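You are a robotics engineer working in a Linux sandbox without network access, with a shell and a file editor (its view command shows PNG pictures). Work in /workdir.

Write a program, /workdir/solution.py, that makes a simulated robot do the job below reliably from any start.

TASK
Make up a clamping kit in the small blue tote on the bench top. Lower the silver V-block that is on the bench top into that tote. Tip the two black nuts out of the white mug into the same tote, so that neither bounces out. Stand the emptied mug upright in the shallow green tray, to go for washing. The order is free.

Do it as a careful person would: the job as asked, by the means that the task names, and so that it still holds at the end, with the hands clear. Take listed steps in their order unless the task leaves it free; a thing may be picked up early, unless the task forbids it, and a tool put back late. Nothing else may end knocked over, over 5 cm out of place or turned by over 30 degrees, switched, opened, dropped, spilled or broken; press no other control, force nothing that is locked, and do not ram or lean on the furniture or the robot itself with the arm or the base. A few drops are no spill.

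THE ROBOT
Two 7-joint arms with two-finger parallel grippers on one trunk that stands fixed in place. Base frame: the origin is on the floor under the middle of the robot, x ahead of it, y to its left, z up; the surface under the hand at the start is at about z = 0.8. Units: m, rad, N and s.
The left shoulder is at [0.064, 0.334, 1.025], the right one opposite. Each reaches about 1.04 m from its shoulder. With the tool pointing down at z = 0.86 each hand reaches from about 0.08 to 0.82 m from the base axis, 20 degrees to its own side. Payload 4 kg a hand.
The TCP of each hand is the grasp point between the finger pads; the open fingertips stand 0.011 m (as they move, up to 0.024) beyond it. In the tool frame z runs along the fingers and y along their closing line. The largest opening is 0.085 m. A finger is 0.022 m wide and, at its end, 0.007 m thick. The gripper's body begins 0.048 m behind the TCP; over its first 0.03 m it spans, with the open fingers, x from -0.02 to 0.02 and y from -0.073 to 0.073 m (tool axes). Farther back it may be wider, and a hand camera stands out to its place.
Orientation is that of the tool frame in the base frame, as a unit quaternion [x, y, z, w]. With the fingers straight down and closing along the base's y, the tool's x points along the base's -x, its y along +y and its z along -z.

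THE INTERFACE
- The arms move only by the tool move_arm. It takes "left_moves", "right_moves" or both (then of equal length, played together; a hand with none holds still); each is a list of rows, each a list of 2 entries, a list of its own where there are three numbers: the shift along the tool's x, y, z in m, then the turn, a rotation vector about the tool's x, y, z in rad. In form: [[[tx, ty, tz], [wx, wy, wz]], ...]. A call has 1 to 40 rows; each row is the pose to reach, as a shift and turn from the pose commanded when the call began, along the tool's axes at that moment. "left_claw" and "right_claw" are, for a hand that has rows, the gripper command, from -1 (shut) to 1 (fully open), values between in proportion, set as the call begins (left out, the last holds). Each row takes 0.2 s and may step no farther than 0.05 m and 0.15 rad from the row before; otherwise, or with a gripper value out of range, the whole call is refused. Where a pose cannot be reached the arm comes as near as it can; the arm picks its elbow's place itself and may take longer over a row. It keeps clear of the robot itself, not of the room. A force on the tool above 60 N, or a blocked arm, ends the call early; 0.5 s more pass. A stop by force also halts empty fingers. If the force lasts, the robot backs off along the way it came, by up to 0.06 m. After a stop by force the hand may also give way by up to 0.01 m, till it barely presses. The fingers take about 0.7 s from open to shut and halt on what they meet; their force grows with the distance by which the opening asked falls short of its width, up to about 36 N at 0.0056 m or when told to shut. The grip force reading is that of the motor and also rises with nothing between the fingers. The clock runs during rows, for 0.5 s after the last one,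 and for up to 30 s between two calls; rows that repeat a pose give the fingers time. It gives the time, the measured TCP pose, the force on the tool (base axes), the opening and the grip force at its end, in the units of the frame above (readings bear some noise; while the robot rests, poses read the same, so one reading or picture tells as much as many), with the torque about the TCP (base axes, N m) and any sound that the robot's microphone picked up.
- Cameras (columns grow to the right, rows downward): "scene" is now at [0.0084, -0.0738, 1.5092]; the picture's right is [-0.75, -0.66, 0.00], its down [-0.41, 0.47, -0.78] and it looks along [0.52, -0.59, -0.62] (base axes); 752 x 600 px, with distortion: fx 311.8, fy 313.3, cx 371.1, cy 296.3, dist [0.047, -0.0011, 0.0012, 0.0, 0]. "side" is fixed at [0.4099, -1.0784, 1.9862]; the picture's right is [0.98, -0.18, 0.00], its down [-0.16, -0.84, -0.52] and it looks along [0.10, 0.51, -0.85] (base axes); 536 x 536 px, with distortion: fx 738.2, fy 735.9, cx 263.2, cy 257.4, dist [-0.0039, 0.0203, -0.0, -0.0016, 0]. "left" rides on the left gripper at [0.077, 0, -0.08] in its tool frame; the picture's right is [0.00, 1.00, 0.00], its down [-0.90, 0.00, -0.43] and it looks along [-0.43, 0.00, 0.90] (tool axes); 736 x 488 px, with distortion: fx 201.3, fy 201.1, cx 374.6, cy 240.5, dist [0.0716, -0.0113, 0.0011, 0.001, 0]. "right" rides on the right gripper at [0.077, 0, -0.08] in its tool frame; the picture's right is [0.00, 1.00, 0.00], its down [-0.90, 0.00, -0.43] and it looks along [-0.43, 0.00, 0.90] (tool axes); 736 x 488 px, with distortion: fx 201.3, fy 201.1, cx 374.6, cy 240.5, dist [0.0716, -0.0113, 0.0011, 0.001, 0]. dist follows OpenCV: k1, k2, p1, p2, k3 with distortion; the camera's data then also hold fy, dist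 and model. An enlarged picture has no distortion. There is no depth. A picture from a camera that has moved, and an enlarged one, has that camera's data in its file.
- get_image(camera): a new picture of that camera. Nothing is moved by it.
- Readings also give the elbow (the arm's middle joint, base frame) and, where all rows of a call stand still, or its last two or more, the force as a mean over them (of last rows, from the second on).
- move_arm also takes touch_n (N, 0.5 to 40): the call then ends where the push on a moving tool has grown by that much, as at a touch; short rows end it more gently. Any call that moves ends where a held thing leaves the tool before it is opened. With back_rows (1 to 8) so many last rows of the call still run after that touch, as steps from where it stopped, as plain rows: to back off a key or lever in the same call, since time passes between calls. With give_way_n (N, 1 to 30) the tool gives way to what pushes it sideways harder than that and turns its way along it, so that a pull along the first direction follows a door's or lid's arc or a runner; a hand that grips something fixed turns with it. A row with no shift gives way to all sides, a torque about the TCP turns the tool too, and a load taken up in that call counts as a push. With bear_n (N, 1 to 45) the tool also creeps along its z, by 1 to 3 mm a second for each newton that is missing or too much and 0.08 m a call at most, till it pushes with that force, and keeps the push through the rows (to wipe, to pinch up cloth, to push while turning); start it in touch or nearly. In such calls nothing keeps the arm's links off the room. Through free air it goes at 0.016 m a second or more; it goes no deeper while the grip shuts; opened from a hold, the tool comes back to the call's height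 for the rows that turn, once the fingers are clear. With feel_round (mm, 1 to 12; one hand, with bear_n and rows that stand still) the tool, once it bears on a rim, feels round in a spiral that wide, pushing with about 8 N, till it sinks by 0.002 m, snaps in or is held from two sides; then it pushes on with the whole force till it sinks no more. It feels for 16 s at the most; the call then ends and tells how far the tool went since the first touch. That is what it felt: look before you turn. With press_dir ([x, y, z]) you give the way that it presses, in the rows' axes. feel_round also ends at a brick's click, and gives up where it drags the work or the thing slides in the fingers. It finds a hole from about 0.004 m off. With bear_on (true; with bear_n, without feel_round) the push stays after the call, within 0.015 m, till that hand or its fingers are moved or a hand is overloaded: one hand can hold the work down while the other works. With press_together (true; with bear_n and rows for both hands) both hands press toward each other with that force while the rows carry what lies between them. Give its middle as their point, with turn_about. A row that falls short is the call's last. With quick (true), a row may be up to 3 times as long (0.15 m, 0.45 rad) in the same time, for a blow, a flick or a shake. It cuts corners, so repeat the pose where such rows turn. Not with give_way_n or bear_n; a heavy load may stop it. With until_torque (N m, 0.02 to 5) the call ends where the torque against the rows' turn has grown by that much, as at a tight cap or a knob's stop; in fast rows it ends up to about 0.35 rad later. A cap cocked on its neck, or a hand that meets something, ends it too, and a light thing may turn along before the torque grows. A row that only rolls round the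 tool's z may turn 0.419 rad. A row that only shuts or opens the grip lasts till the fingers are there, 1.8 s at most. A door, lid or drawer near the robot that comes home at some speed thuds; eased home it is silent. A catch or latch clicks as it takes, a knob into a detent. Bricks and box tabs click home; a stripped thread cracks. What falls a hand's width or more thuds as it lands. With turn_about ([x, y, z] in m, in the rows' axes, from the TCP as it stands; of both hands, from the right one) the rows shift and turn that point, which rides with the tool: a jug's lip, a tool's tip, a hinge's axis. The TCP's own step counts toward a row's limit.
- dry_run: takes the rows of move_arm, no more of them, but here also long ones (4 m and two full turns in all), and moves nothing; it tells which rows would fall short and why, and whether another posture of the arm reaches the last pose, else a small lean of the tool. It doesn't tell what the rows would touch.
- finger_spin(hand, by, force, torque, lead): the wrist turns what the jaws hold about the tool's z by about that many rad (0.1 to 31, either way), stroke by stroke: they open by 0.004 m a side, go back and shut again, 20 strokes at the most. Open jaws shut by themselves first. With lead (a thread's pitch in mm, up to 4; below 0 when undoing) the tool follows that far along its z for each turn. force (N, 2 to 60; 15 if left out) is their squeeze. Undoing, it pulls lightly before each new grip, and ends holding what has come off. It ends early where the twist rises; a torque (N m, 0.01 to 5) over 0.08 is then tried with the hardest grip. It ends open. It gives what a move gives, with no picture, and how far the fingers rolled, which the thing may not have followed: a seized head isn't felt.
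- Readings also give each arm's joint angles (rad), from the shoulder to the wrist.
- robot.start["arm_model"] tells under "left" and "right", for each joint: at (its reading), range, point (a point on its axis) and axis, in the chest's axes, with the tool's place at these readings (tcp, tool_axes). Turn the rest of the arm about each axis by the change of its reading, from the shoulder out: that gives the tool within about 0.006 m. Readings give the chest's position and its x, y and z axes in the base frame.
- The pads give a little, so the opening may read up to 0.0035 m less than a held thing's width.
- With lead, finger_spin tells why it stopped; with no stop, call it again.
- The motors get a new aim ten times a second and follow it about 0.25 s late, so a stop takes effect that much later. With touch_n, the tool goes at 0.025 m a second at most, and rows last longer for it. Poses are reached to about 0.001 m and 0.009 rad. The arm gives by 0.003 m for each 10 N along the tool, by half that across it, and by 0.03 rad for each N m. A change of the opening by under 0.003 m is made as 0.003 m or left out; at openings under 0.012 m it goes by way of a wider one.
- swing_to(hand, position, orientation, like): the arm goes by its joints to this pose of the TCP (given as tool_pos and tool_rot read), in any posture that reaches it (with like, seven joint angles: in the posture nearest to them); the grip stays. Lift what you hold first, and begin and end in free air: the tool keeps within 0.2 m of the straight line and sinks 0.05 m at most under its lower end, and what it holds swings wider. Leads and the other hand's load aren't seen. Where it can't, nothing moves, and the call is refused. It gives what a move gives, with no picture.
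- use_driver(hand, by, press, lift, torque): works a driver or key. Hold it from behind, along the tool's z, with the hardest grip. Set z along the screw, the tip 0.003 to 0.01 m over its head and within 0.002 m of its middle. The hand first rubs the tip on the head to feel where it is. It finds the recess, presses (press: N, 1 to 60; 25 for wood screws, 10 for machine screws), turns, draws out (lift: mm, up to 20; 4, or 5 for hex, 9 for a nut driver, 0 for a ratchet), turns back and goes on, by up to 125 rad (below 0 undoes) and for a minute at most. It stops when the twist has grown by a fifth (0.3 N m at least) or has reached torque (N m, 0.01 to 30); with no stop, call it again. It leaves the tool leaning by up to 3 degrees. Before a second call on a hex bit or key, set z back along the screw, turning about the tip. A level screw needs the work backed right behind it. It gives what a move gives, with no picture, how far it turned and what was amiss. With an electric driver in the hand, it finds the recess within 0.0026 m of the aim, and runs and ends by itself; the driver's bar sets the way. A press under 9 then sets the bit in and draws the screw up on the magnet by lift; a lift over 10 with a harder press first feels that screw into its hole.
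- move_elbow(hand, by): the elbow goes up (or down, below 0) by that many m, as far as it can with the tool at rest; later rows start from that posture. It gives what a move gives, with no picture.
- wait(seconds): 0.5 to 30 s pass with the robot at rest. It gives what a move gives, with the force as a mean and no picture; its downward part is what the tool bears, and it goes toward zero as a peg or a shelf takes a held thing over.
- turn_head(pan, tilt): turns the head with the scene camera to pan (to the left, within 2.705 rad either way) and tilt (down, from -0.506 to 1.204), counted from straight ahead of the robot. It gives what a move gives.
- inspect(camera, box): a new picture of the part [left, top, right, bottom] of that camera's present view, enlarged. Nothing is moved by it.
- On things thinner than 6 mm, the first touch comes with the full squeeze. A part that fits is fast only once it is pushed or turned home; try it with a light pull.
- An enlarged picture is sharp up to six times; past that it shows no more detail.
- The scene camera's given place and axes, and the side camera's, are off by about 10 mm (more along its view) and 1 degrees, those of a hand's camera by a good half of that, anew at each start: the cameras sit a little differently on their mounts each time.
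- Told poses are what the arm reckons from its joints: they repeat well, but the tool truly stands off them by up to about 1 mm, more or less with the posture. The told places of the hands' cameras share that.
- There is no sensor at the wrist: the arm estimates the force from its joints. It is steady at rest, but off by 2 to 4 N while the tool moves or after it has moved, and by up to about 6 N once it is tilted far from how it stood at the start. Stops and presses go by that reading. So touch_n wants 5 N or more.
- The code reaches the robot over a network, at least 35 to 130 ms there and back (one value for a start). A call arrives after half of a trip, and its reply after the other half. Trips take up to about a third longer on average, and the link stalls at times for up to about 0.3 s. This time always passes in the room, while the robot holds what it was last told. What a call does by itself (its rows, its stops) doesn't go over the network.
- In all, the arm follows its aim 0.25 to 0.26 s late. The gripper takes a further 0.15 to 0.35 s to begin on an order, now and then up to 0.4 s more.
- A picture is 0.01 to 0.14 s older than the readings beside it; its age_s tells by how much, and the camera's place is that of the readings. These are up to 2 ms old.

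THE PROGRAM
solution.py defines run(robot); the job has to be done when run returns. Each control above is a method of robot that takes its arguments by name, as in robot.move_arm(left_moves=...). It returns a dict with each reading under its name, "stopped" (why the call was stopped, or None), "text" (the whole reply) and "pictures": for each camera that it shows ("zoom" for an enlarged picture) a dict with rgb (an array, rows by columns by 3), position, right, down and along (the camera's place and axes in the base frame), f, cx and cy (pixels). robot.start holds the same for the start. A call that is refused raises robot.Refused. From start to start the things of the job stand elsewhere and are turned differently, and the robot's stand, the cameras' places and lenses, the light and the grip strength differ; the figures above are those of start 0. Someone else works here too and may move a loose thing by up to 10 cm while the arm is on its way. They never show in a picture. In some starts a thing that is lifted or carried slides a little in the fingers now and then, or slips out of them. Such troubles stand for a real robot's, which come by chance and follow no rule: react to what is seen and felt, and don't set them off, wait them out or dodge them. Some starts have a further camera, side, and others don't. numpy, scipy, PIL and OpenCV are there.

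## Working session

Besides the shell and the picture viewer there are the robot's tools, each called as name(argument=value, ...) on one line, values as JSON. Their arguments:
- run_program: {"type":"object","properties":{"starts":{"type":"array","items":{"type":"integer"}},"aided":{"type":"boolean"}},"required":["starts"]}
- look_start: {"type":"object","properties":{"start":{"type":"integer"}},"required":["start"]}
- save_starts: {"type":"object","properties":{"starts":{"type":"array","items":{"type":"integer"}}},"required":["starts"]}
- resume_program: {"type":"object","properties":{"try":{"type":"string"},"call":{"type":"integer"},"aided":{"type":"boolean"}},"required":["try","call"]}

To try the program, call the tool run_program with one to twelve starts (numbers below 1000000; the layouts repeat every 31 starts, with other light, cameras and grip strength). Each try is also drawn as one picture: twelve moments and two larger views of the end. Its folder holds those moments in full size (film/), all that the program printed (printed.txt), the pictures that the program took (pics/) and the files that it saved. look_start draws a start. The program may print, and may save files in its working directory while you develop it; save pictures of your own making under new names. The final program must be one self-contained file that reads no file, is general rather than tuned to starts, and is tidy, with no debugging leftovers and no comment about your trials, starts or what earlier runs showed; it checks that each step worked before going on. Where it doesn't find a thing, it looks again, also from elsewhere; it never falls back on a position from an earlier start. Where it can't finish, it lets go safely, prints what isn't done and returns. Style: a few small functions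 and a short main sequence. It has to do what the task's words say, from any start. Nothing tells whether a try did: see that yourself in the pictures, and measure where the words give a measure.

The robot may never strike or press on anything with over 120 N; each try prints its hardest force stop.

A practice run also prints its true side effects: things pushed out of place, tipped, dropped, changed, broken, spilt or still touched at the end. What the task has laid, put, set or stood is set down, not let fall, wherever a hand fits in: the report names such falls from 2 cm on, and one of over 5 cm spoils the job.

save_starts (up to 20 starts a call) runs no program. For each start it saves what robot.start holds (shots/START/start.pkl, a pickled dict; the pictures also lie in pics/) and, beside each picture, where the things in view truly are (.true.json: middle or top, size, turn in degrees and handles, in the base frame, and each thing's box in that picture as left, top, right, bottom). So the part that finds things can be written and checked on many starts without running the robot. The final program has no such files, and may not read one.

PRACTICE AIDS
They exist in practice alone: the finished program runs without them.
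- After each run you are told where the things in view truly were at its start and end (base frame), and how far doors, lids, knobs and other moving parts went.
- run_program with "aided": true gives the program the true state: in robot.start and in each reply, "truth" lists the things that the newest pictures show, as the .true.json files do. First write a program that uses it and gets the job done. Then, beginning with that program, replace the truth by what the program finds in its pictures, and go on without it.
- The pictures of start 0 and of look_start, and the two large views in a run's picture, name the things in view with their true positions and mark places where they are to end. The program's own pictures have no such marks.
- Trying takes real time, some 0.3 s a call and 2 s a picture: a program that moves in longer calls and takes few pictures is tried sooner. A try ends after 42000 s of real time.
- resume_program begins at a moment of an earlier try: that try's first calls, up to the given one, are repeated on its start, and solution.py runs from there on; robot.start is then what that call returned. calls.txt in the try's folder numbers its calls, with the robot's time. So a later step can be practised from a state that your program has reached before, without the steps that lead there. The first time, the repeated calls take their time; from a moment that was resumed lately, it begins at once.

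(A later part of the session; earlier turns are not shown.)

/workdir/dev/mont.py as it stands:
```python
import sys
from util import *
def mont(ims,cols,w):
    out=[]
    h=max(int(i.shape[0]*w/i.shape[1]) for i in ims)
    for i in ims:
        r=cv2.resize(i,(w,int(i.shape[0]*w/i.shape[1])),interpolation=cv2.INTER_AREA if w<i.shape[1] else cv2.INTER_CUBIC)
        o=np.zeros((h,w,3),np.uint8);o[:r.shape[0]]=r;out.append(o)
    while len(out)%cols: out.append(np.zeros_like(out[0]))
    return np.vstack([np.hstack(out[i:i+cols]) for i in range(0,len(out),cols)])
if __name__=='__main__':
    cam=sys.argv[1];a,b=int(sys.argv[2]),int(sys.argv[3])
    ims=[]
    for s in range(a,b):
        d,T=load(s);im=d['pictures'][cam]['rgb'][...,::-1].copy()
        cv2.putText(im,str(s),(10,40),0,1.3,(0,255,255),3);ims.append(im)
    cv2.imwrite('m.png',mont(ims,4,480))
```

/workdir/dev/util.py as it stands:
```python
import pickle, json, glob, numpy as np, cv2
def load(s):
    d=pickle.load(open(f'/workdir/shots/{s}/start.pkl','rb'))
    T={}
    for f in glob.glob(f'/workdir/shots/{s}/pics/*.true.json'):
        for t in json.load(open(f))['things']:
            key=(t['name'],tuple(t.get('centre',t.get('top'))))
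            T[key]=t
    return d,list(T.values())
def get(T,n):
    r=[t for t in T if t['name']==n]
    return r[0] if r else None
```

View /workdir/dev/m1.png

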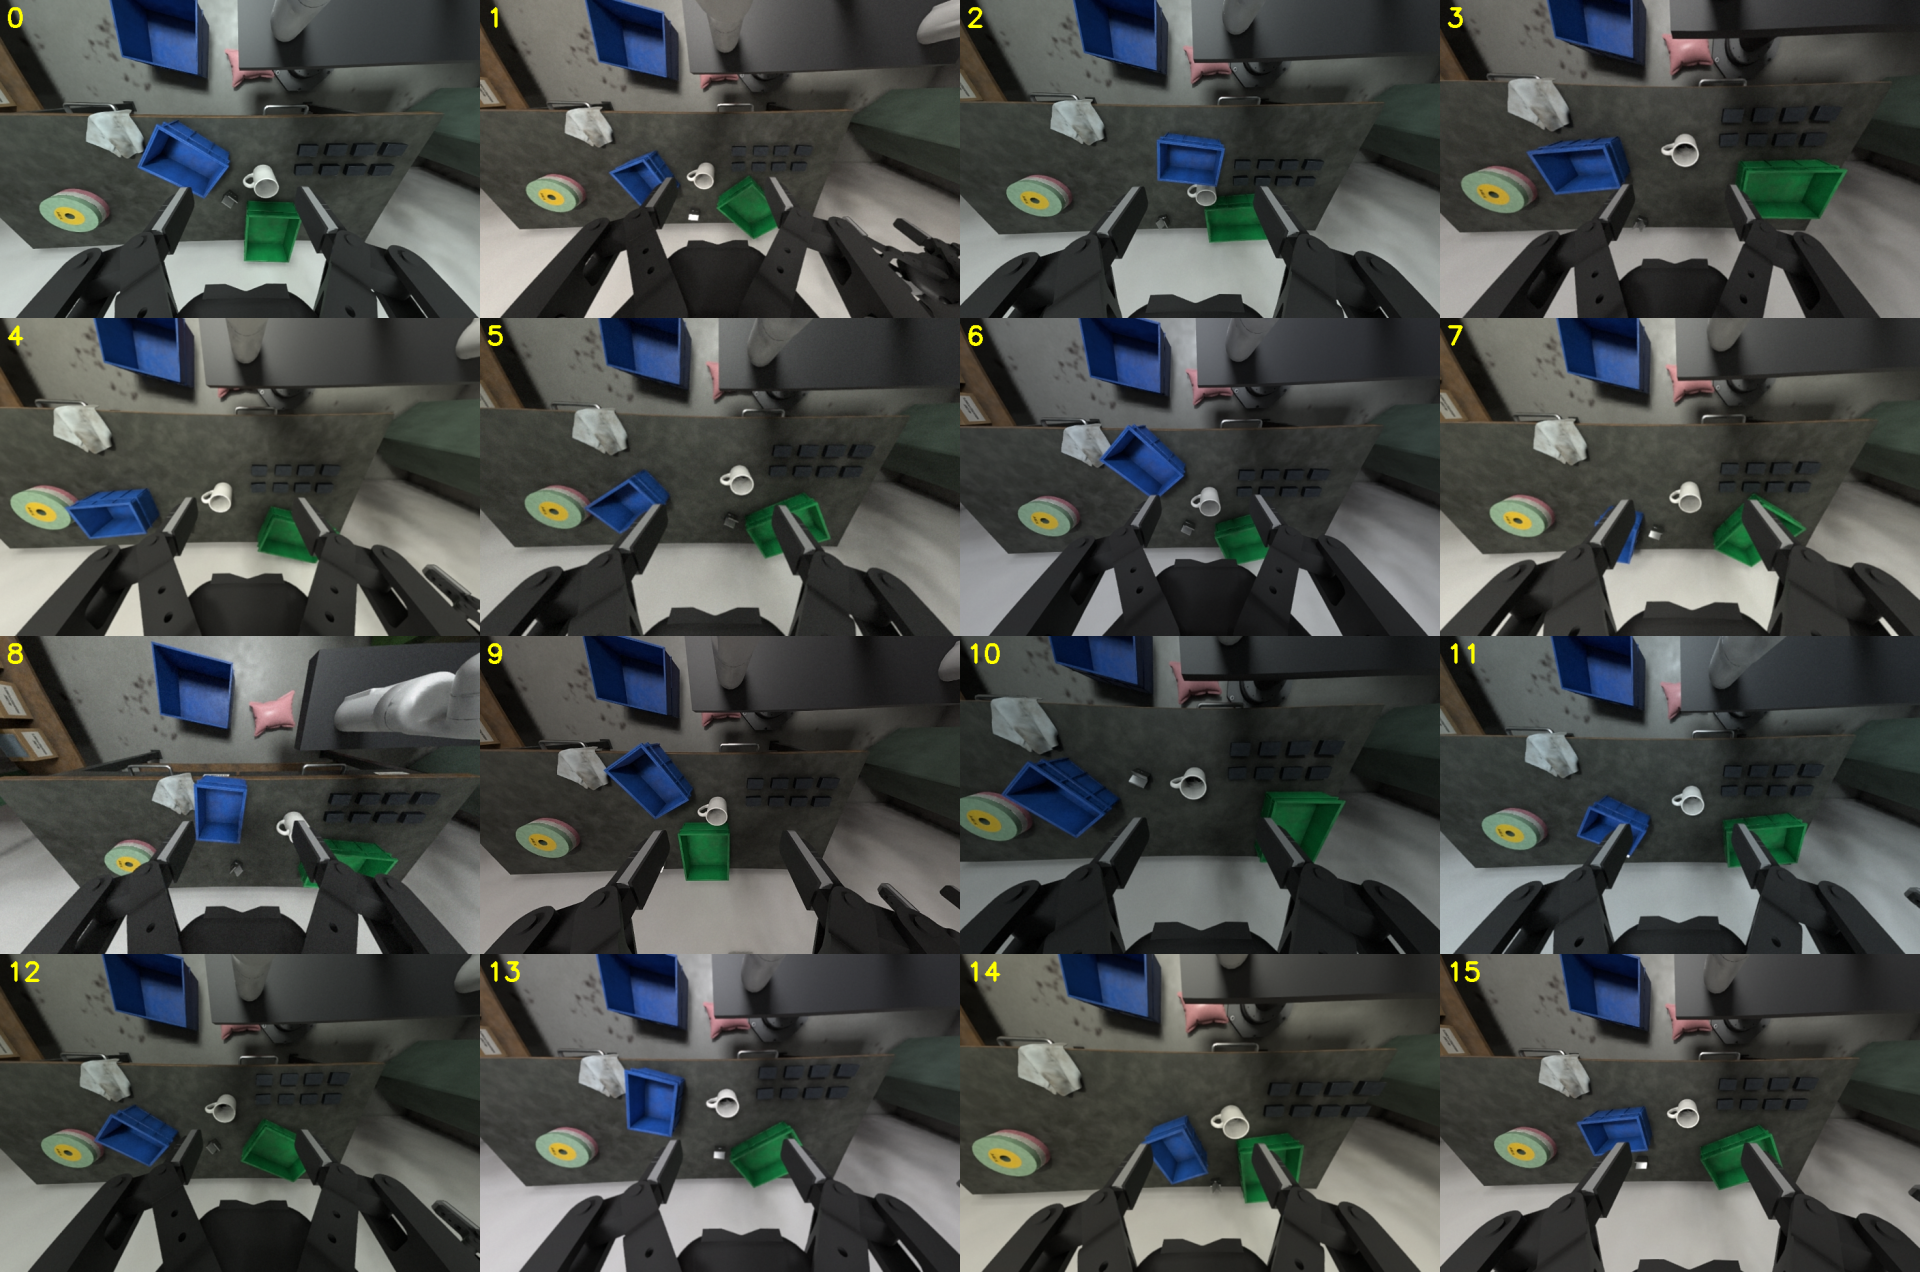

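View /workdir/dev/m2.png

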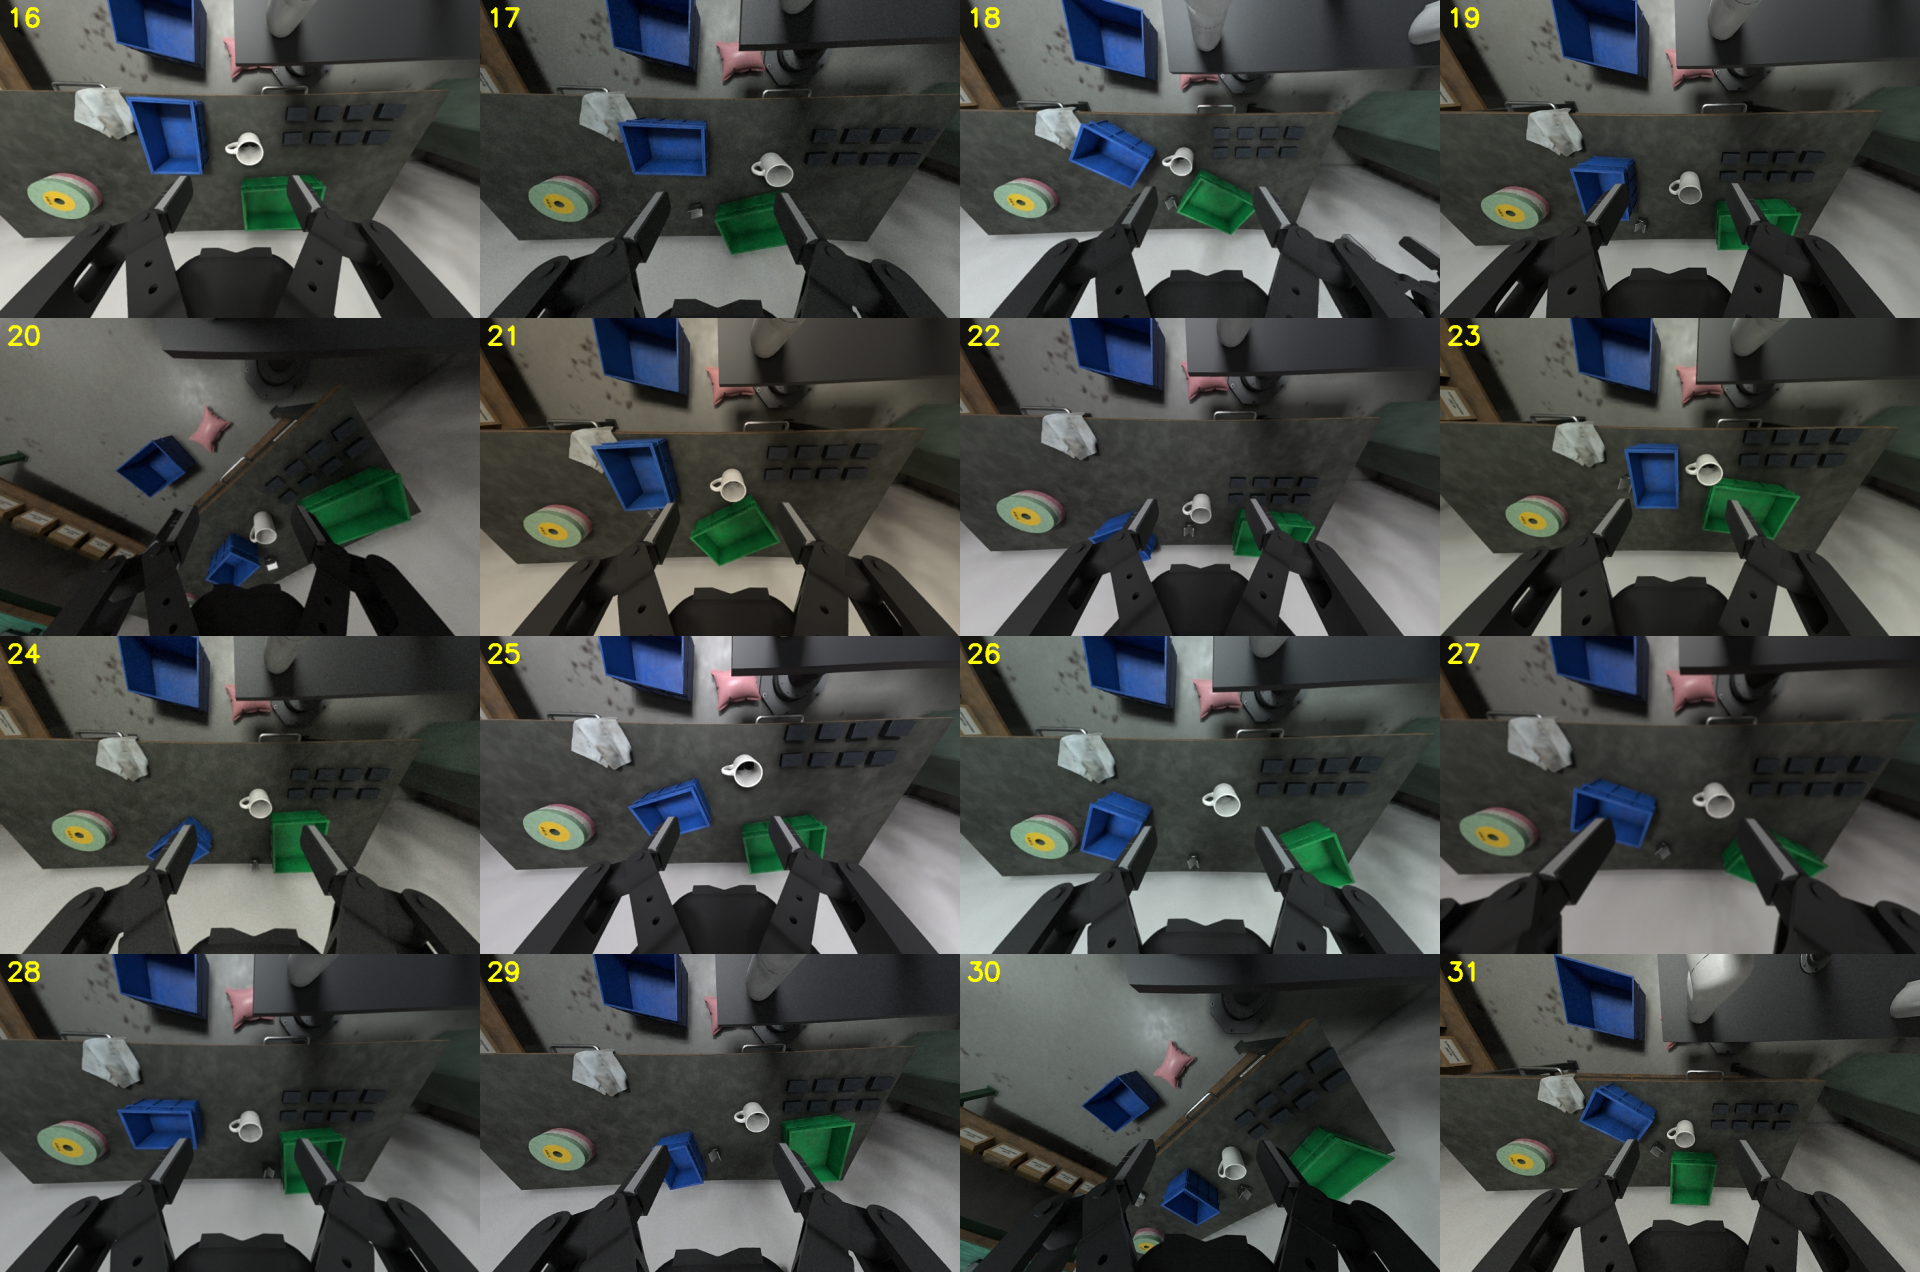

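```bash
cd /workdir/dev; python3 mont.py scene 16 32; cp m.png m1.png; python3 mont.py side 16 32; cp m.png m2.png; python3 -c "
from util import *
from scipy.spatial.transform import Rotation as R
np.set_printoptions(precision=3,suppress=True)
for s in range(0,40):
    d,T=load(s)
    p=d['pictures']['right'];Rt=R.from_quat(d['right_tool_rot']).as_matrix()
    print(s,Rt.T@(p['position']-d['right_tool_pos']),Rt.T@p['along'],Rt.T@p['right'],p['f'],d['right_tool_rot'],d['pictures']['side']['position'],d['pictures']['scene']['position'], d['right_joint angles'])
"
```

```text
0 [ 0.077 -0.    -0.079] [-0.433  0.001  0.901] [ 0.001  1.    -0.001] 201.3 [-0.001, 1.0, 0.0, 0.0] [ 0.41  -1.078  1.986] [ 0.008 -0.074  1.509] [-1.026, -0.096, -0.496, 1.567, -0.045, 1.658, -2.611]
1 [ 0.077 -0.    -0.079] [-0.43   0.     0.903] [ 0.  1. -0.] 201.3 [0.0, 1.0, 0.0, 0.0] [ 0.71  -0.505  1.871] [ 0.026 -0.052  1.507] [1.567, -0.375, 0.949, 1.333, 0.337, 2.012, 2.637]
2 [ 0.077  0.    -0.079] [-0.43   0.     0.903] [-0.002  1.    -0.001] 201.3 [0.0, 1.0, 0.0, 0.001] [ 0.659 -1.196  1.926] [ 0.03  -0.041  1.503] [-0.284, -0.038, 0.068, 1.368, 0.003, 1.812, -2.789]
3 [ 0.077  0.    -0.079] [-0.431 -0.002  0.902] [-0.001  1.     0.001] 201.3 [0.0, 1.0, 0.0, 0.0] [ 0.615 -1.212  2.012] [ 0.03  -0.044  1.506] [0.86, 0.255, 1.51, 1.417, -0.258, 1.703, -2.531]
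4 [ 0.077 -0.    -0.079] [-0.431 -0.001  0.902] [-0.     1.     0.001] 201.3 [0.0, 1.0, 0.0, 0.0] [ 0.341 -0.181  1.917] [ 0.023 -0.032  1.488] [-1.56, -0.323, -0.988, 1.445, -0.279, 1.866, -2.628]
5 [ 0.077  0.    -0.079] [-0.431  0.001  0.902] [-0.     1.    -0.002] 201.3 [0.002, 1.0, 0.003, -0.001] [0.678 0.312 2.085] [ 0.022 -0.056  1.506] [-0.461, -0.063, -0.016, 1.374, -0.007, 1.836, -2.704]
6 [ 0.076 -0.    -0.079] [-0.429 -0.     0.904] [0.001 1.    0.   ] 201.3 [0.0, 1.0, 0.001, 0.0] [0.734 0.1   1.694] [ 0.013 -0.054  1.492] [-0.623, -0.054, -0.206, 1.421, -0.012, 1.775, -2.726]
7 [ 0.077  0.    -0.079] [-0.429  0.     0.903] [-0.  1. -0.] 201.3 [0.0, 1.0, 0.0, 0.0] [ 0.695 -0.504  1.941] [ 0.035 -0.033  1.507] [-0.48, -0.045, -0.105, 1.419, -0.005, 1.768, -2.768]
8 [ 0.077 -0.    -0.079] [-0.43   0.001  0.903] [0.002 1.    0.   ] 201.3 [0.0, 1.0, 0.0, 0.0] [ 0.492 -0.238  1.87 ] [ 0.005 -0.059  1.488] [-1.143, 0.084, 0.131, 1.401, -0.01, 1.656, -1.869]
9 [ 0.077 -0.    -0.079] [-0.431  0.001  0.902] [ 0.002  1.    -0.   ] 201.3 [0.002, 1.0, -0.001, 0.0] [ 0.175 -0.488  1.881] [ 0.01  -0.056  1.491] [-1.129, -0.194, -0.754, 1.382, -0.14, 1.899, -2.803]
10 [ 0.077 -0.    -0.079] [-0.431 -0.002  0.902] [-0.001  1.     0.001] 201.3 [0.0, 1.0, 0.0, 0.0] [0.7   0.152 1.813] [ 0.023 -0.035  1.491] [0.037, 0.012, 0.258, 1.401, -0.003, 1.728, -2.922]
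11 [ 0.076 -0.    -0.079] [-0.43  -0.001  0.903] [-0.     1.     0.001] 201.3 [0.0, 1.0, -0.001, 0.001] [ 0.687 -1.203  1.998] [ 0.014 -0.047  1.488] [-0.499, -0.082, -0.021, 1.396, 0.0, 1.824, -2.663]
12 [ 0.077  0.    -0.079] [-0.43  -0.001  0.903] [0.    1.    0.002] 201.3 [0.002, 1.0, 0.002, 0.0] [-0.607 -1.315  1.865] [ 0.02  -0.032  1.485] [1.382, -0.353, 0.888, 1.422, 0.288, 1.932, 2.717]
13 [ 0.077  0.    -0.079] [-0.432  0.002  0.902] [ 0.     1.    -0.002] 201.3 [0.0, 1.0, 0.0, 0.0] [ 0.823 -0.547  1.811] [ 0.019 -0.05   1.496] [-0.108, -0.021, 0.22, 1.288, 0.003, 1.874, -2.813]
14 [ 0.077 -0.    -0.079] [-0.43  -0.     0.903] [-0.001  1.    -0.001] 201.3 [-0.001, 1.0, -0.001, 0.001] [ 0.592 -0.768  1.749] [ 0.036 -0.043  1.518] [-2.089, -0.253, -1.442, 1.466, -0.253, 1.702, -2.524]
15 [ 0.077 -0.    -0.079] [-0.429 -0.001  0.903] [-0.001  1.     0.   ] 201.3 [0.0, 1.0, 0.0, 0.001] [0.586 0.328 1.993] [ 0.032 -0.041  1.507] [-0.225, -0.024, 0.12, 1.285, 0.003, 1.88, -2.794]
16 [ 0.077  0.    -0.079] [-0.428  0.001  0.904] [ 0.001  1.    -0.001] 201.3 [0.002, 1.0, 0.0, 0.002] [ 0.508 -0.946  1.652] [ 0.022 -0.063  1.514] [-0.771, -0.075, -0.318, 1.557, -0.024, 1.655, -2.693]
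17 [ 0.077 -0.    -0.079] [-0.429  0.001  0.903] [-0.001  1.    -0.002] 201.3 [0.0, 1.0, -0.001, 0.002] [0.717 0.139 1.642] [ 0.015 -0.053  1.493] [0.066, 0.105, 0.682, 1.398, -0.066, 1.658, -2.534]
18 [ 0.077  0.    -0.079] [-0.432  0.002  0.902] [ 0.001  1.    -0.001] 201.3 [0.001, 1.0, -0.001, 0.0] [0.642 0.105 1.658] [ 0.012 -0.062  1.499] [1.417, -0.332, 0.925, 1.405, 0.283, 1.927, 2.723]
19 [ 0.077  0.    -0.079] [-0.431 -0.     0.902] [-0.001  1.    -0.   ] 201.3 [0.0, 1.0, 0.0, 0.0] [ 0.705 -0.451  1.886] [ 0.016 -0.05   1.492] [-0.97, -0.084, -0.48, 1.557, -0.038, 1.658, -2.653]
20 [ 0.077 -0.001 -0.079] [-0.429  0.     0.903] [ 0.  1. -0.] 201.3 [0.0, 1.0, 0.0, 0.001] [ 0.661 -0.247  1.894] [0.042 0.014 1.511] [-0.677, 0.244, -1.241, 1.375, 0.232, 1.681, 2.615]
21 [ 0.077 -0.    -0.079] [-0.431 -0.     0.902] [-0.  1.  0.] 201.3 [-0.001, 1.0, 0.0, 0.0] [ 0.639 -0.556  1.843] [ 0.018 -0.055  1.499] [-0.89, -0.082, -0.408, 1.56, -0.033, 1.656, -2.66]
22 [ 0.075 -0.    -0.075] [-0.432 -0.     0.902] [-0.001  1.     0.   ] 201.3 [-0.001, 1.0, 0.0, 0.0] [ 0.529 -0.22   1.96 ] [ 0.025 -0.05   1.504] [-2.119, -0.274, -1.375, 1.391, -0.276, 1.796, -2.452]
23 [ 0.077  0.    -0.079] [-0.428 -0.001  0.904] [-0.001  1.     0.   ] 201.3 [0.0, 1.0, 0.0, 0.0] [ 0.61  -0.541  1.856] [ 0.011 -0.059  1.495] [-0.51, 0.007, 0.072, 1.419, 0.0, 1.716, -2.56]
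24 [ 0.076 -0.    -0.08 ] [-0.43   0.     0.903] [-0.     1.    -0.001] 201.3 [0.0, 1.0, -0.001, 0.002] [ 0.532 -0.422  1.926] [ 0.037 -0.034  1.511] [-0.297, -0.031, 0.045, 1.333, 0.002, 1.834, -2.8]
25 [ 0.077 -0.    -0.08 ] [-0.43  -0.001  0.903] [-0.001  1.     0.001] 201.3 [0.0, 1.0, 0.0, 0.0] [ 0.529 -0.975  1.705] [ 0.016 -0.052  1.494] [0.262, 0.155, 0.873, 1.368, -0.12, 1.672, -2.55]
26 [ 0.077 -0.    -0.079] [-0.429 -0.001  0.903] [0.    1.    0.001] 201.3 [0.0, 1.0, 0.0, 0.0] [ 0.719 -1.134  1.664] [ 0.034 -0.034  1.506] [-0.239, 0.038, 0.262, 1.452, -0.01, 1.651, -2.641]
27 [ 0.077 -0.    -0.079] [-0.431 -0.002  0.902] [-0.001  1.     0.002] 201.3 [0.0, 1.0, 0.0, 0.0] [ 0.807 -0.539  1.884] [ 0.019 -0.049  1.494] [-0.005, 0.045, 0.396, 1.447, -0.017, 1.653, -2.744]
28 [ 0.077 -0.    -0.079] [-0.428 -0.001  0.904] [-0.001  1.     0.001] 201.3 [0.002, 1.0, 0.003, 0.002] [ 0.668 -0.601  1.913] [ 0.024 -0.043  1.497] [-0.532, -0.002, 0.021, 1.41, -0.007, 1.733, -2.594]
29 [ 0.077  0.    -0.079] [-0.431  0.001  0.903] [ 0.     1.    -0.001] 201.3 [0.0, 1.0, 0.0, 0.001] [ 0.373 -0.456  1.916] [ 0.026 -0.026  1.489] [-0.654, -0.075, -0.175, 1.415, -0.016, 1.798, -2.663]
30 [ 0.077 -0.    -0.08 ] [-0.429 -0.001  0.903] [-0.001  1.     0.001] 201.3 [0.0, 1.0, 0.0, 0.0] [ 1.216 -0.192  1.718] [0.034 0.008 1.495] [2.201, -0.463, 1.335, 1.459, 0.459, 1.775, 2.349]
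31 [ 0.077  0.001 -0.079] [-0.429 -0.001  0.903] [0.002 1.    0.002] 201.3 [0.0, 1.0, 0.001, 0.001] [ 0.81  -0.336  1.887] [ 0.009 -0.072  1.508] [-1.283, -0.286, -0.623, 1.417, -0.18, 1.951, -2.529]
32 [ 0.076  0.    -0.079] [-0.43  -0.001  0.903] [-0.     1.     0.002] 201.3 [-0.001, 1.0, 0.001, 0.0] [0.703 0.34  1.992] [ 0.023 -0.06   1.513] [-0.297, 0.031, 0.3, 1.461, -0.01, 1.651, -2.543]
33 [ 0.077  0.001 -0.079] [-0.432 -0.001  0.902] [-0.001  1.     0.   ] 201.3 [0.0, 1.0, 0.0, -0.001] [ 0.549 -0.905  1.722] [ 0.015 -0.049  1.49 ] [-0.97, -0.082, -0.48, 1.559, -0.037, 1.658, -2.653]
34 [ 0.077  0.    -0.079] [-0.429 -0.001  0.903] [0.001 1.    0.001] 201.3 [0.0, 1.0, 0.001, 0.001] [ 0.809 -0.864  2.197] [ 0.028 -0.038  1.498] [-0.056, 0.0, 0.176, 1.491, -0.002, 1.651, -2.909]
35 [ 0.077  0.    -0.079] [-0.43  -0.     0.903] [0.    1.    0.001] 201.3 [0.001, 1.0, 0.0, 0.0] [ 0.438 -0.271  1.962] [ 0.027 -0.056  1.514] [-1.023, -0.105, -0.463, 1.576, -0.047, 1.66, -2.583]
36 [ 0.077 -0.    -0.079] [-0.431 -0.001  0.902] [-0.     1.     0.001] 201.3 [0.0, 1.0, 0.0, 0.0] [0.774 0.071 1.757] [ 0.022 -0.042  1.493] [-2.14, -0.286, -1.412, 1.384, -0.291, 1.794, -2.475]
37 [ 0.077  0.001 -0.079] [-0.431  0.001  0.902] [-0.002  1.    -0.002] 201.3 [0.0, 1.0, 0.0, 0.001] [ 0.55  -0.133  1.831] [ 0.014 -0.051  1.49 ] [-0.234, -0.016, 0.052, 1.4, 0.0, 1.756, -2.855]
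38 [ 0.079 -0.    -0.078] [-0.431  0.     0.902] [ 0.     1.    -0.001] 201.3 [0.001, 1.0, 0.0, 0.0] [ 0.53  -0.459  1.954] [ 0.037 -0.029  1.509] [1.58, -0.361, 0.977, 1.337, 0.326, 1.993, 2.646]
39 [ 0.077 -0.    -0.079] [-0.43   0.001  0.903] [ 0.001  1.    -0.   ] 201.3 [0.0, 1.0, 0.0, 0.001] [ 0.436 -1.048  1.645] [ 0.005 -0.066  1.495] [-1.187, 0.086, 0.08, 1.401, -0.009, 1.655, -1.874]
```

View /workdir/dev/m1.png

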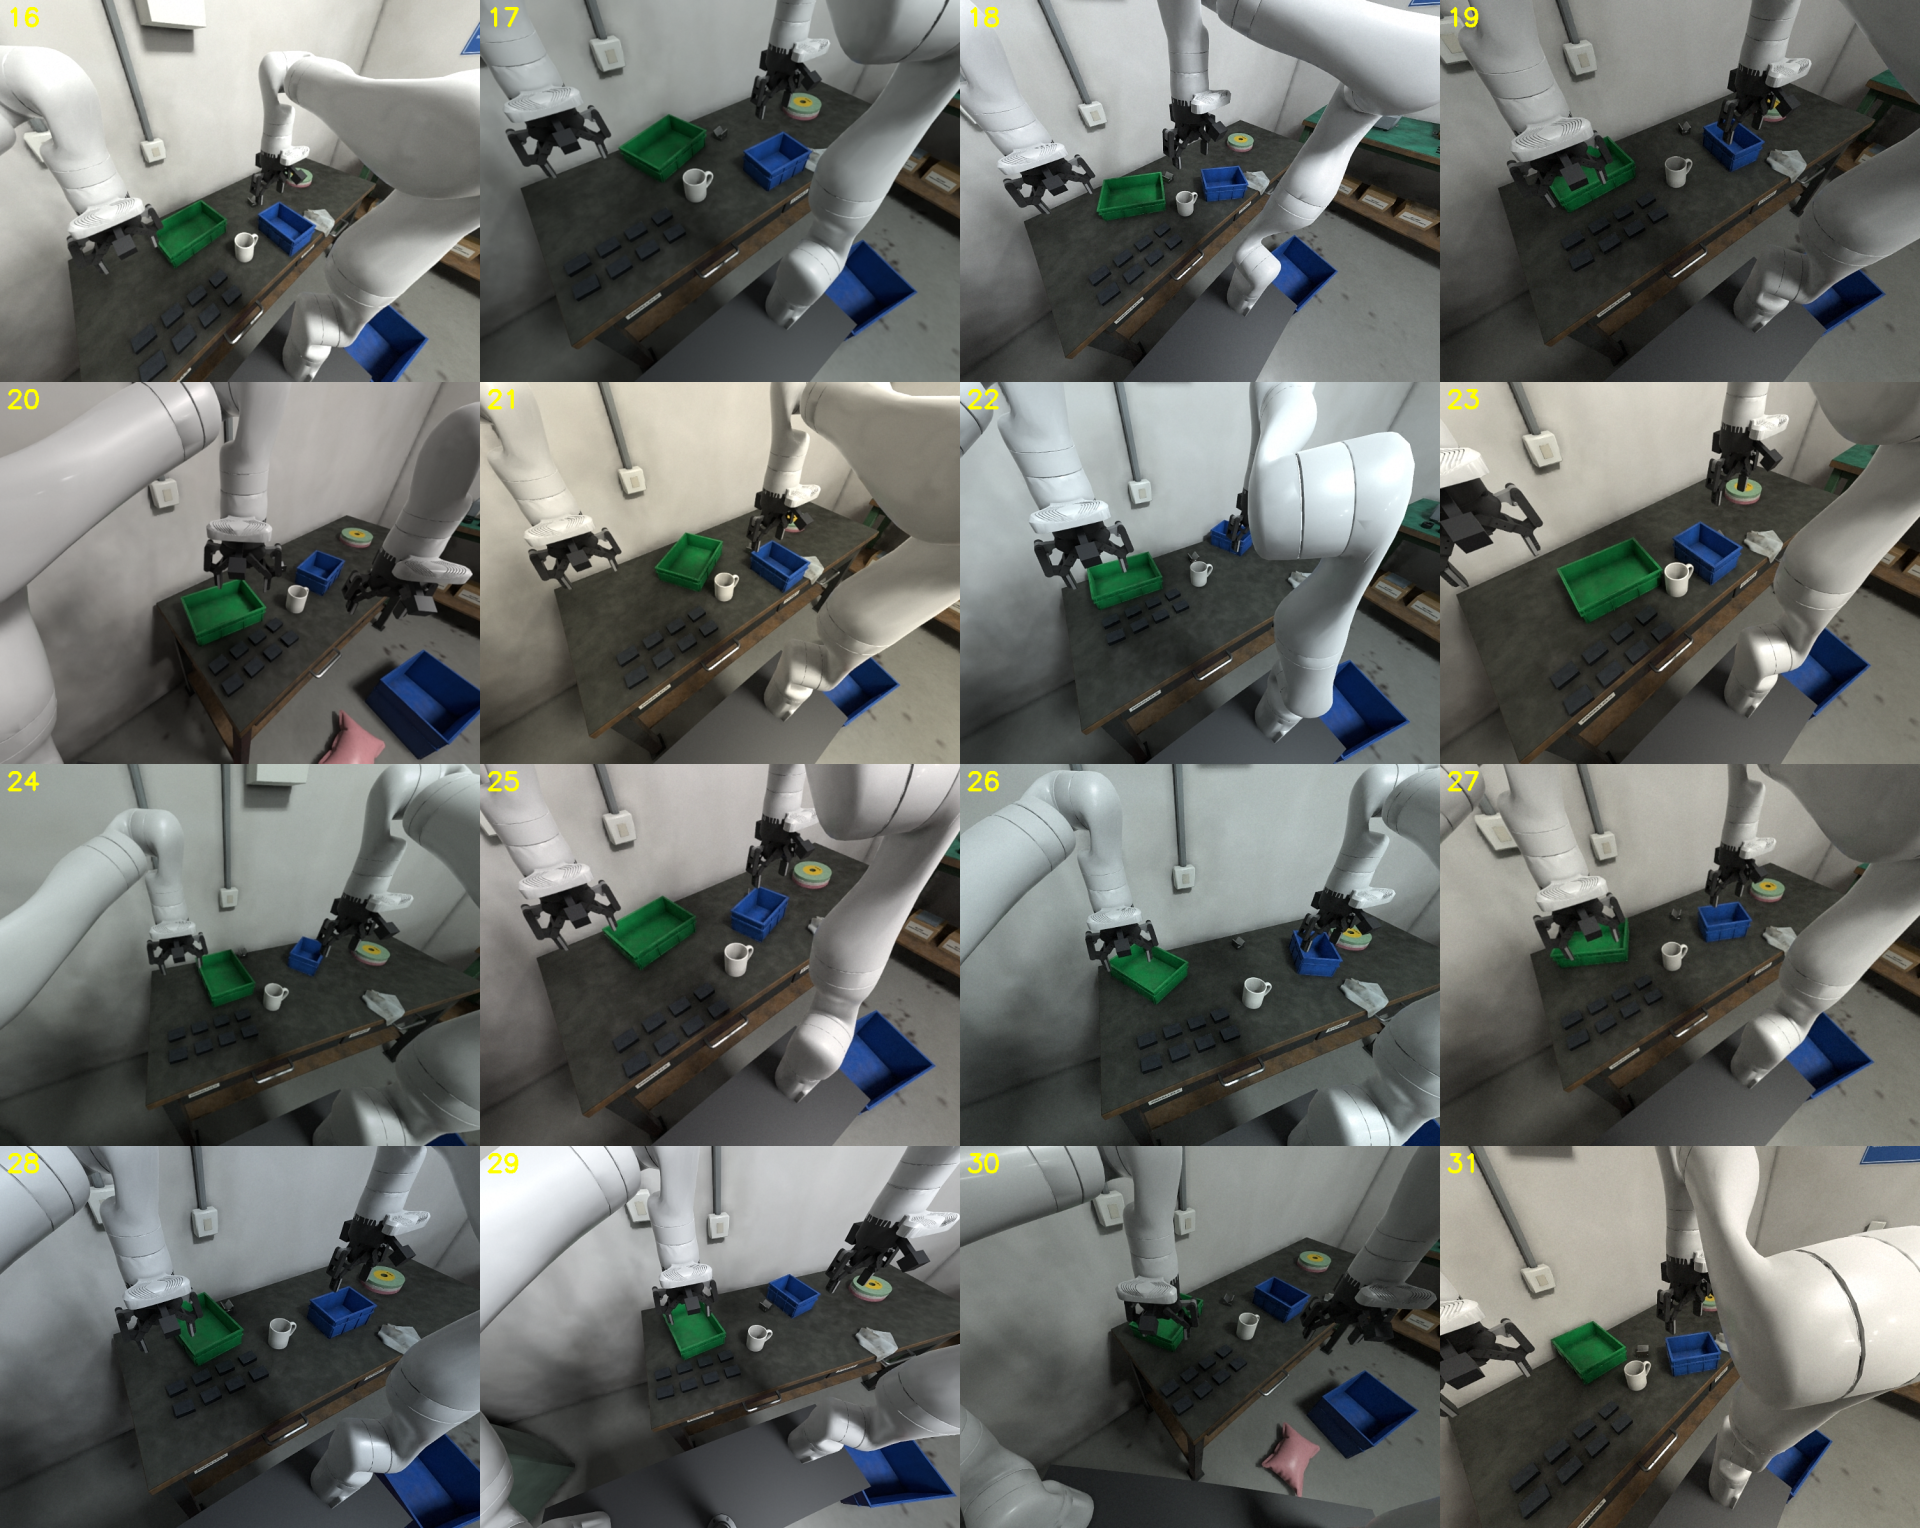

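View /workdir/dev/m2.png

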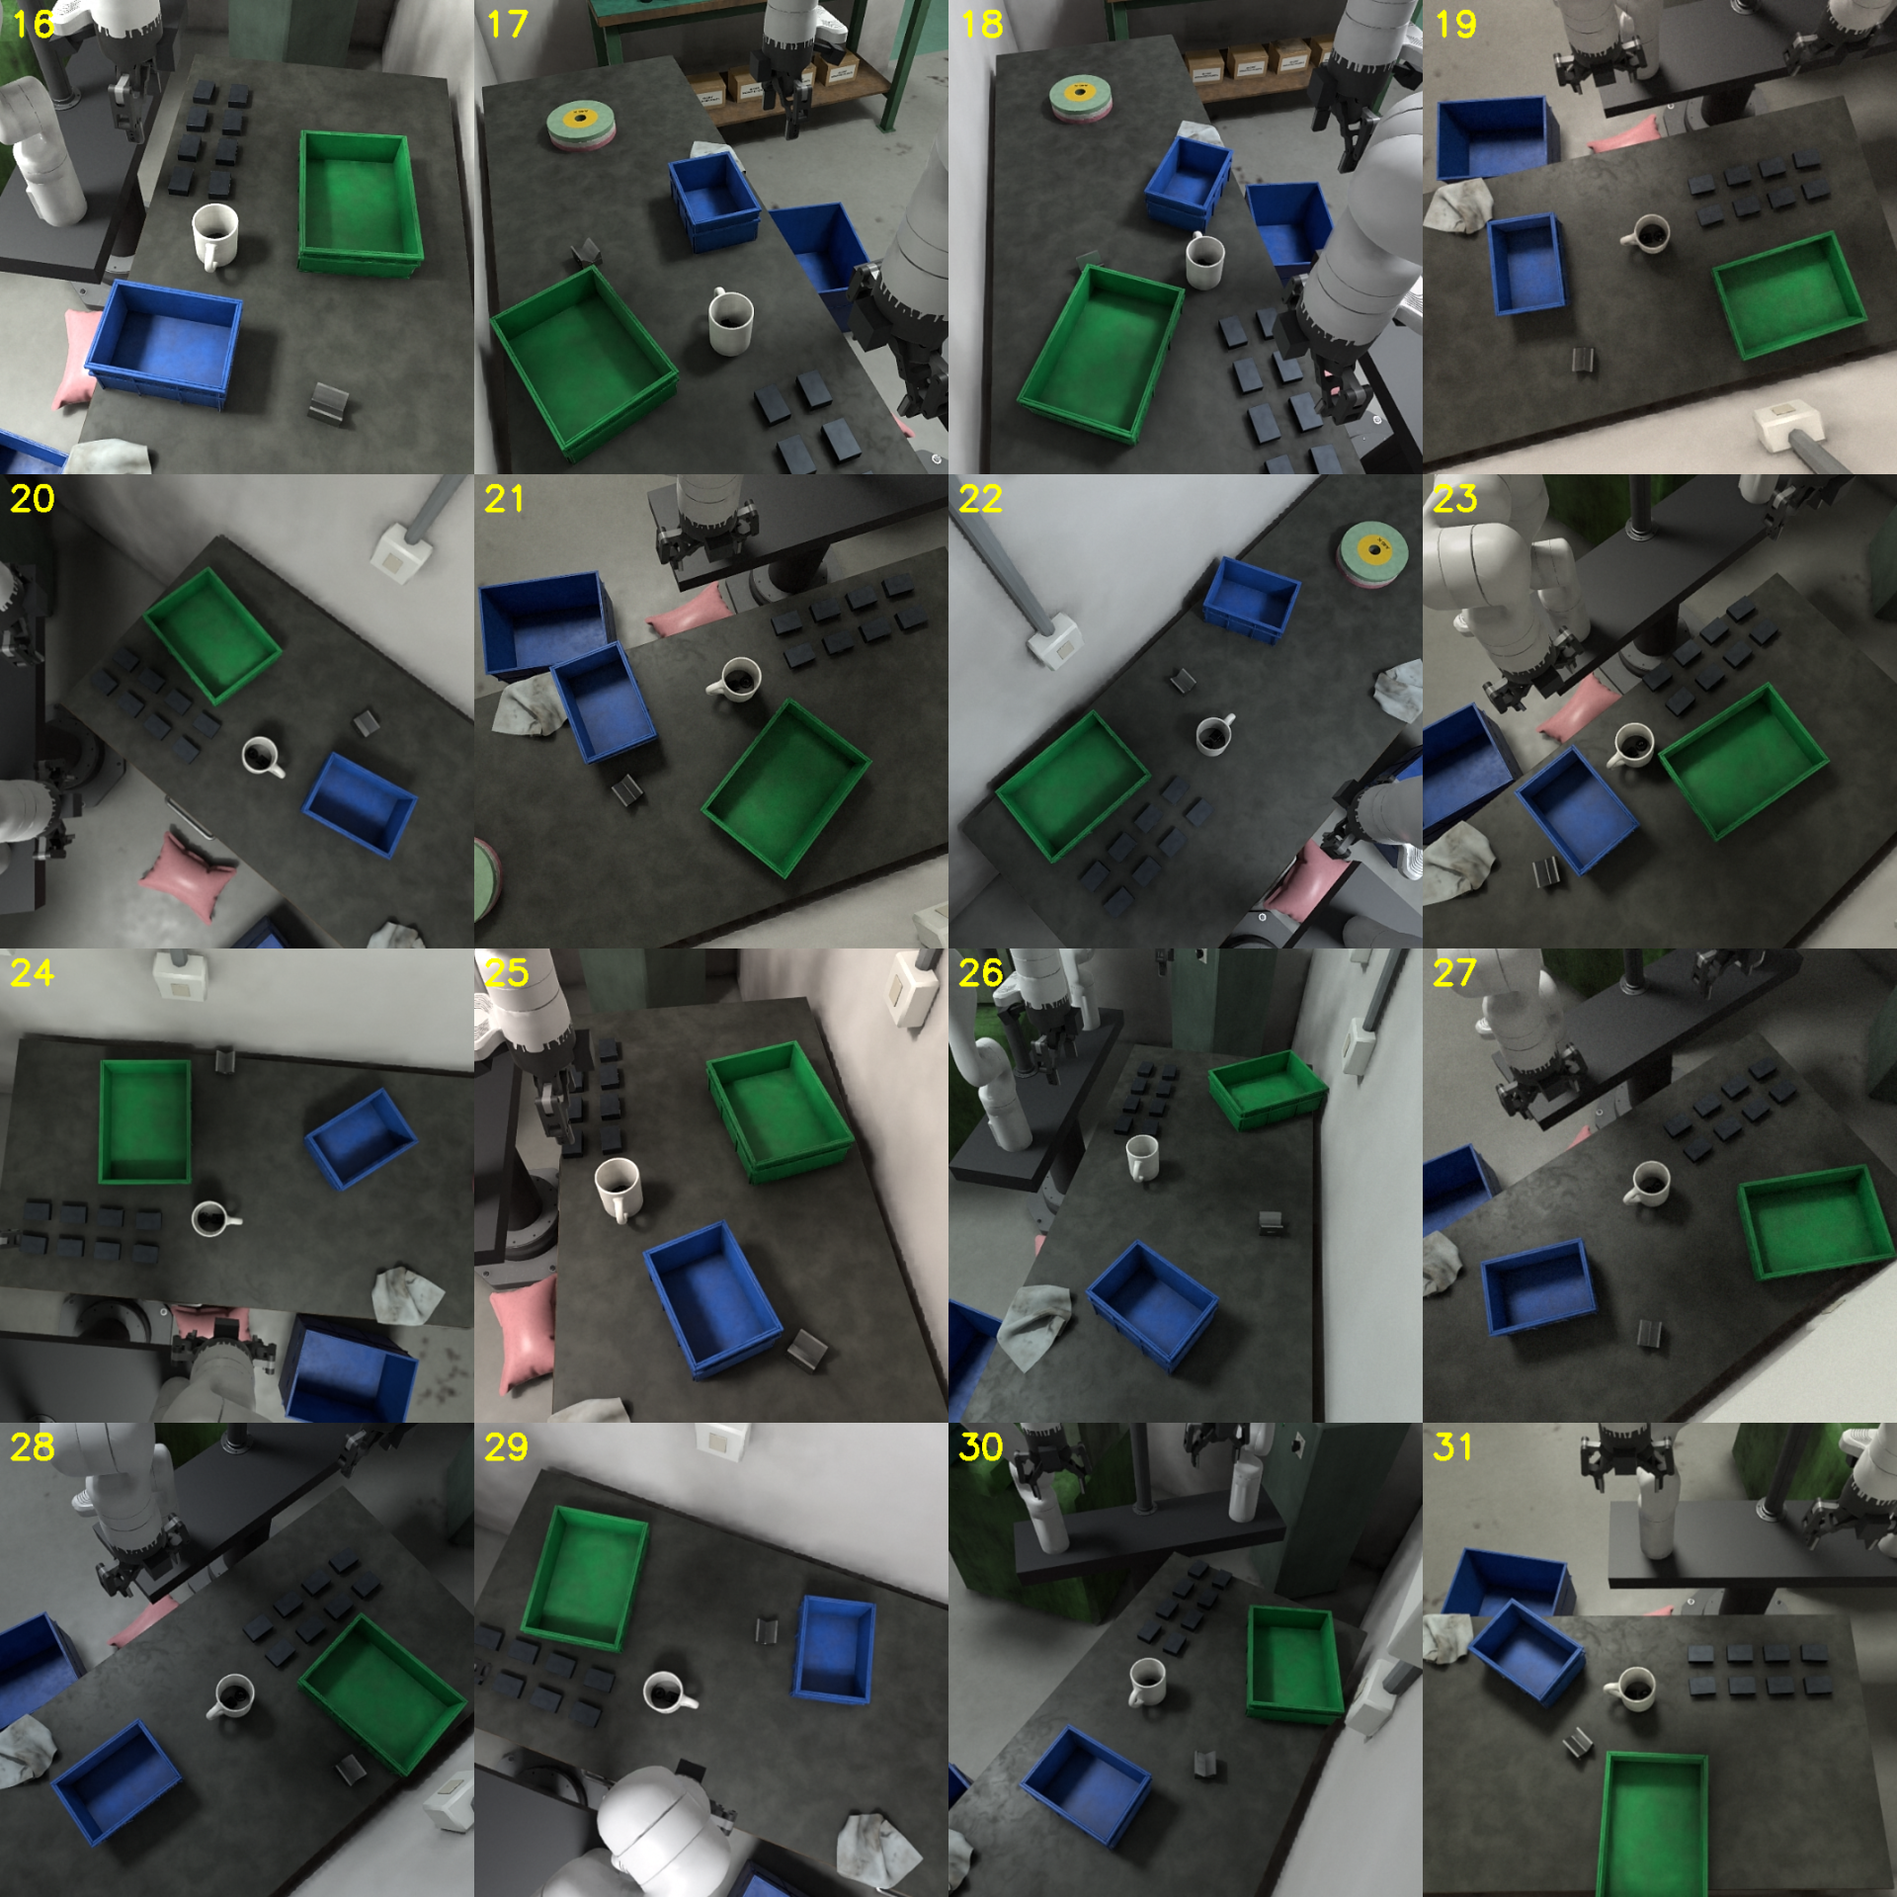

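```bash
cd /workdir; cat > solution.py <<'E'
import numpy as np, pickle
from scipy.spatial.transform import Rotation as R
def quat(z,x):
    z=np.array(z,float);z/=np.linalg.norm(z);x=np.array(x,float);x-=z*(x@z);x/=np.linalg.norm(x)
    return R.from_matrix(np.c_[x,np.cross(z,x),z]).as_quat().tolist()
def show(n,r):
    print('##',n,{k:(v if k!='pictures' else {c:{a:(b.shape if a=='rgb' else b) for a,b in p.items()} for c,p in v.items()}) for k,v in r.items() if k not in('truth','arm_model')})
def run(robot):
    log=[]
    print([m for m in dir(robot) if not m.startswith('_')])
    r=robot.dry_run(right_moves=[[[0,0,0.1],[0,0,0]],[[-0.7,0,0.1],[0,0,0]],[[0,0,0],[0,0,3]],[[0,0,0],[0,0,-3]]]);show('dry',r)
    r=robot.dry_run(right_moves=[[[0,0,0.1],[0,0,0]]]);show('dry',r)
    r=robot.swing_to(hand='left',position=[0.5,0.05,1.25],orientation=quat([0,-1,-0.0],[0,0,1]));show('swing',r)
    r=robot.swing_to(hand='right',position=[0.5,-0.3,1.1],orientation=quat([0,0,-1],[1,0,0]),like=[0,0.3,0,1.3,0,1.5,0]);show('swing',r)
    r=robot.inspect(camera='left',box=[280,60,470,250]);show('insp',r);log.append(r)
    r=robot.get_image(camera='left');log.append(r)
    r=robot.move_arm(right_moves=[[[0,0,0],[0,0,-np.pi/2*(i+1)/4]] for i in range(4)]);show('move',r)
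    r=robot.inspect(camera='left',box=[280,60,470,250]);log.append(r)
    r=robot.move_arm(right_moves=[[[0,0,0],[0,0,0]]],right_claw=0.0);log.append(r)
    r=robot.inspect(camera='left',box=[280,60,470,250]);log.append(r)
    pickle.dump(log,open('log.pkl','wb'))
E
```

```text
(no output)
```

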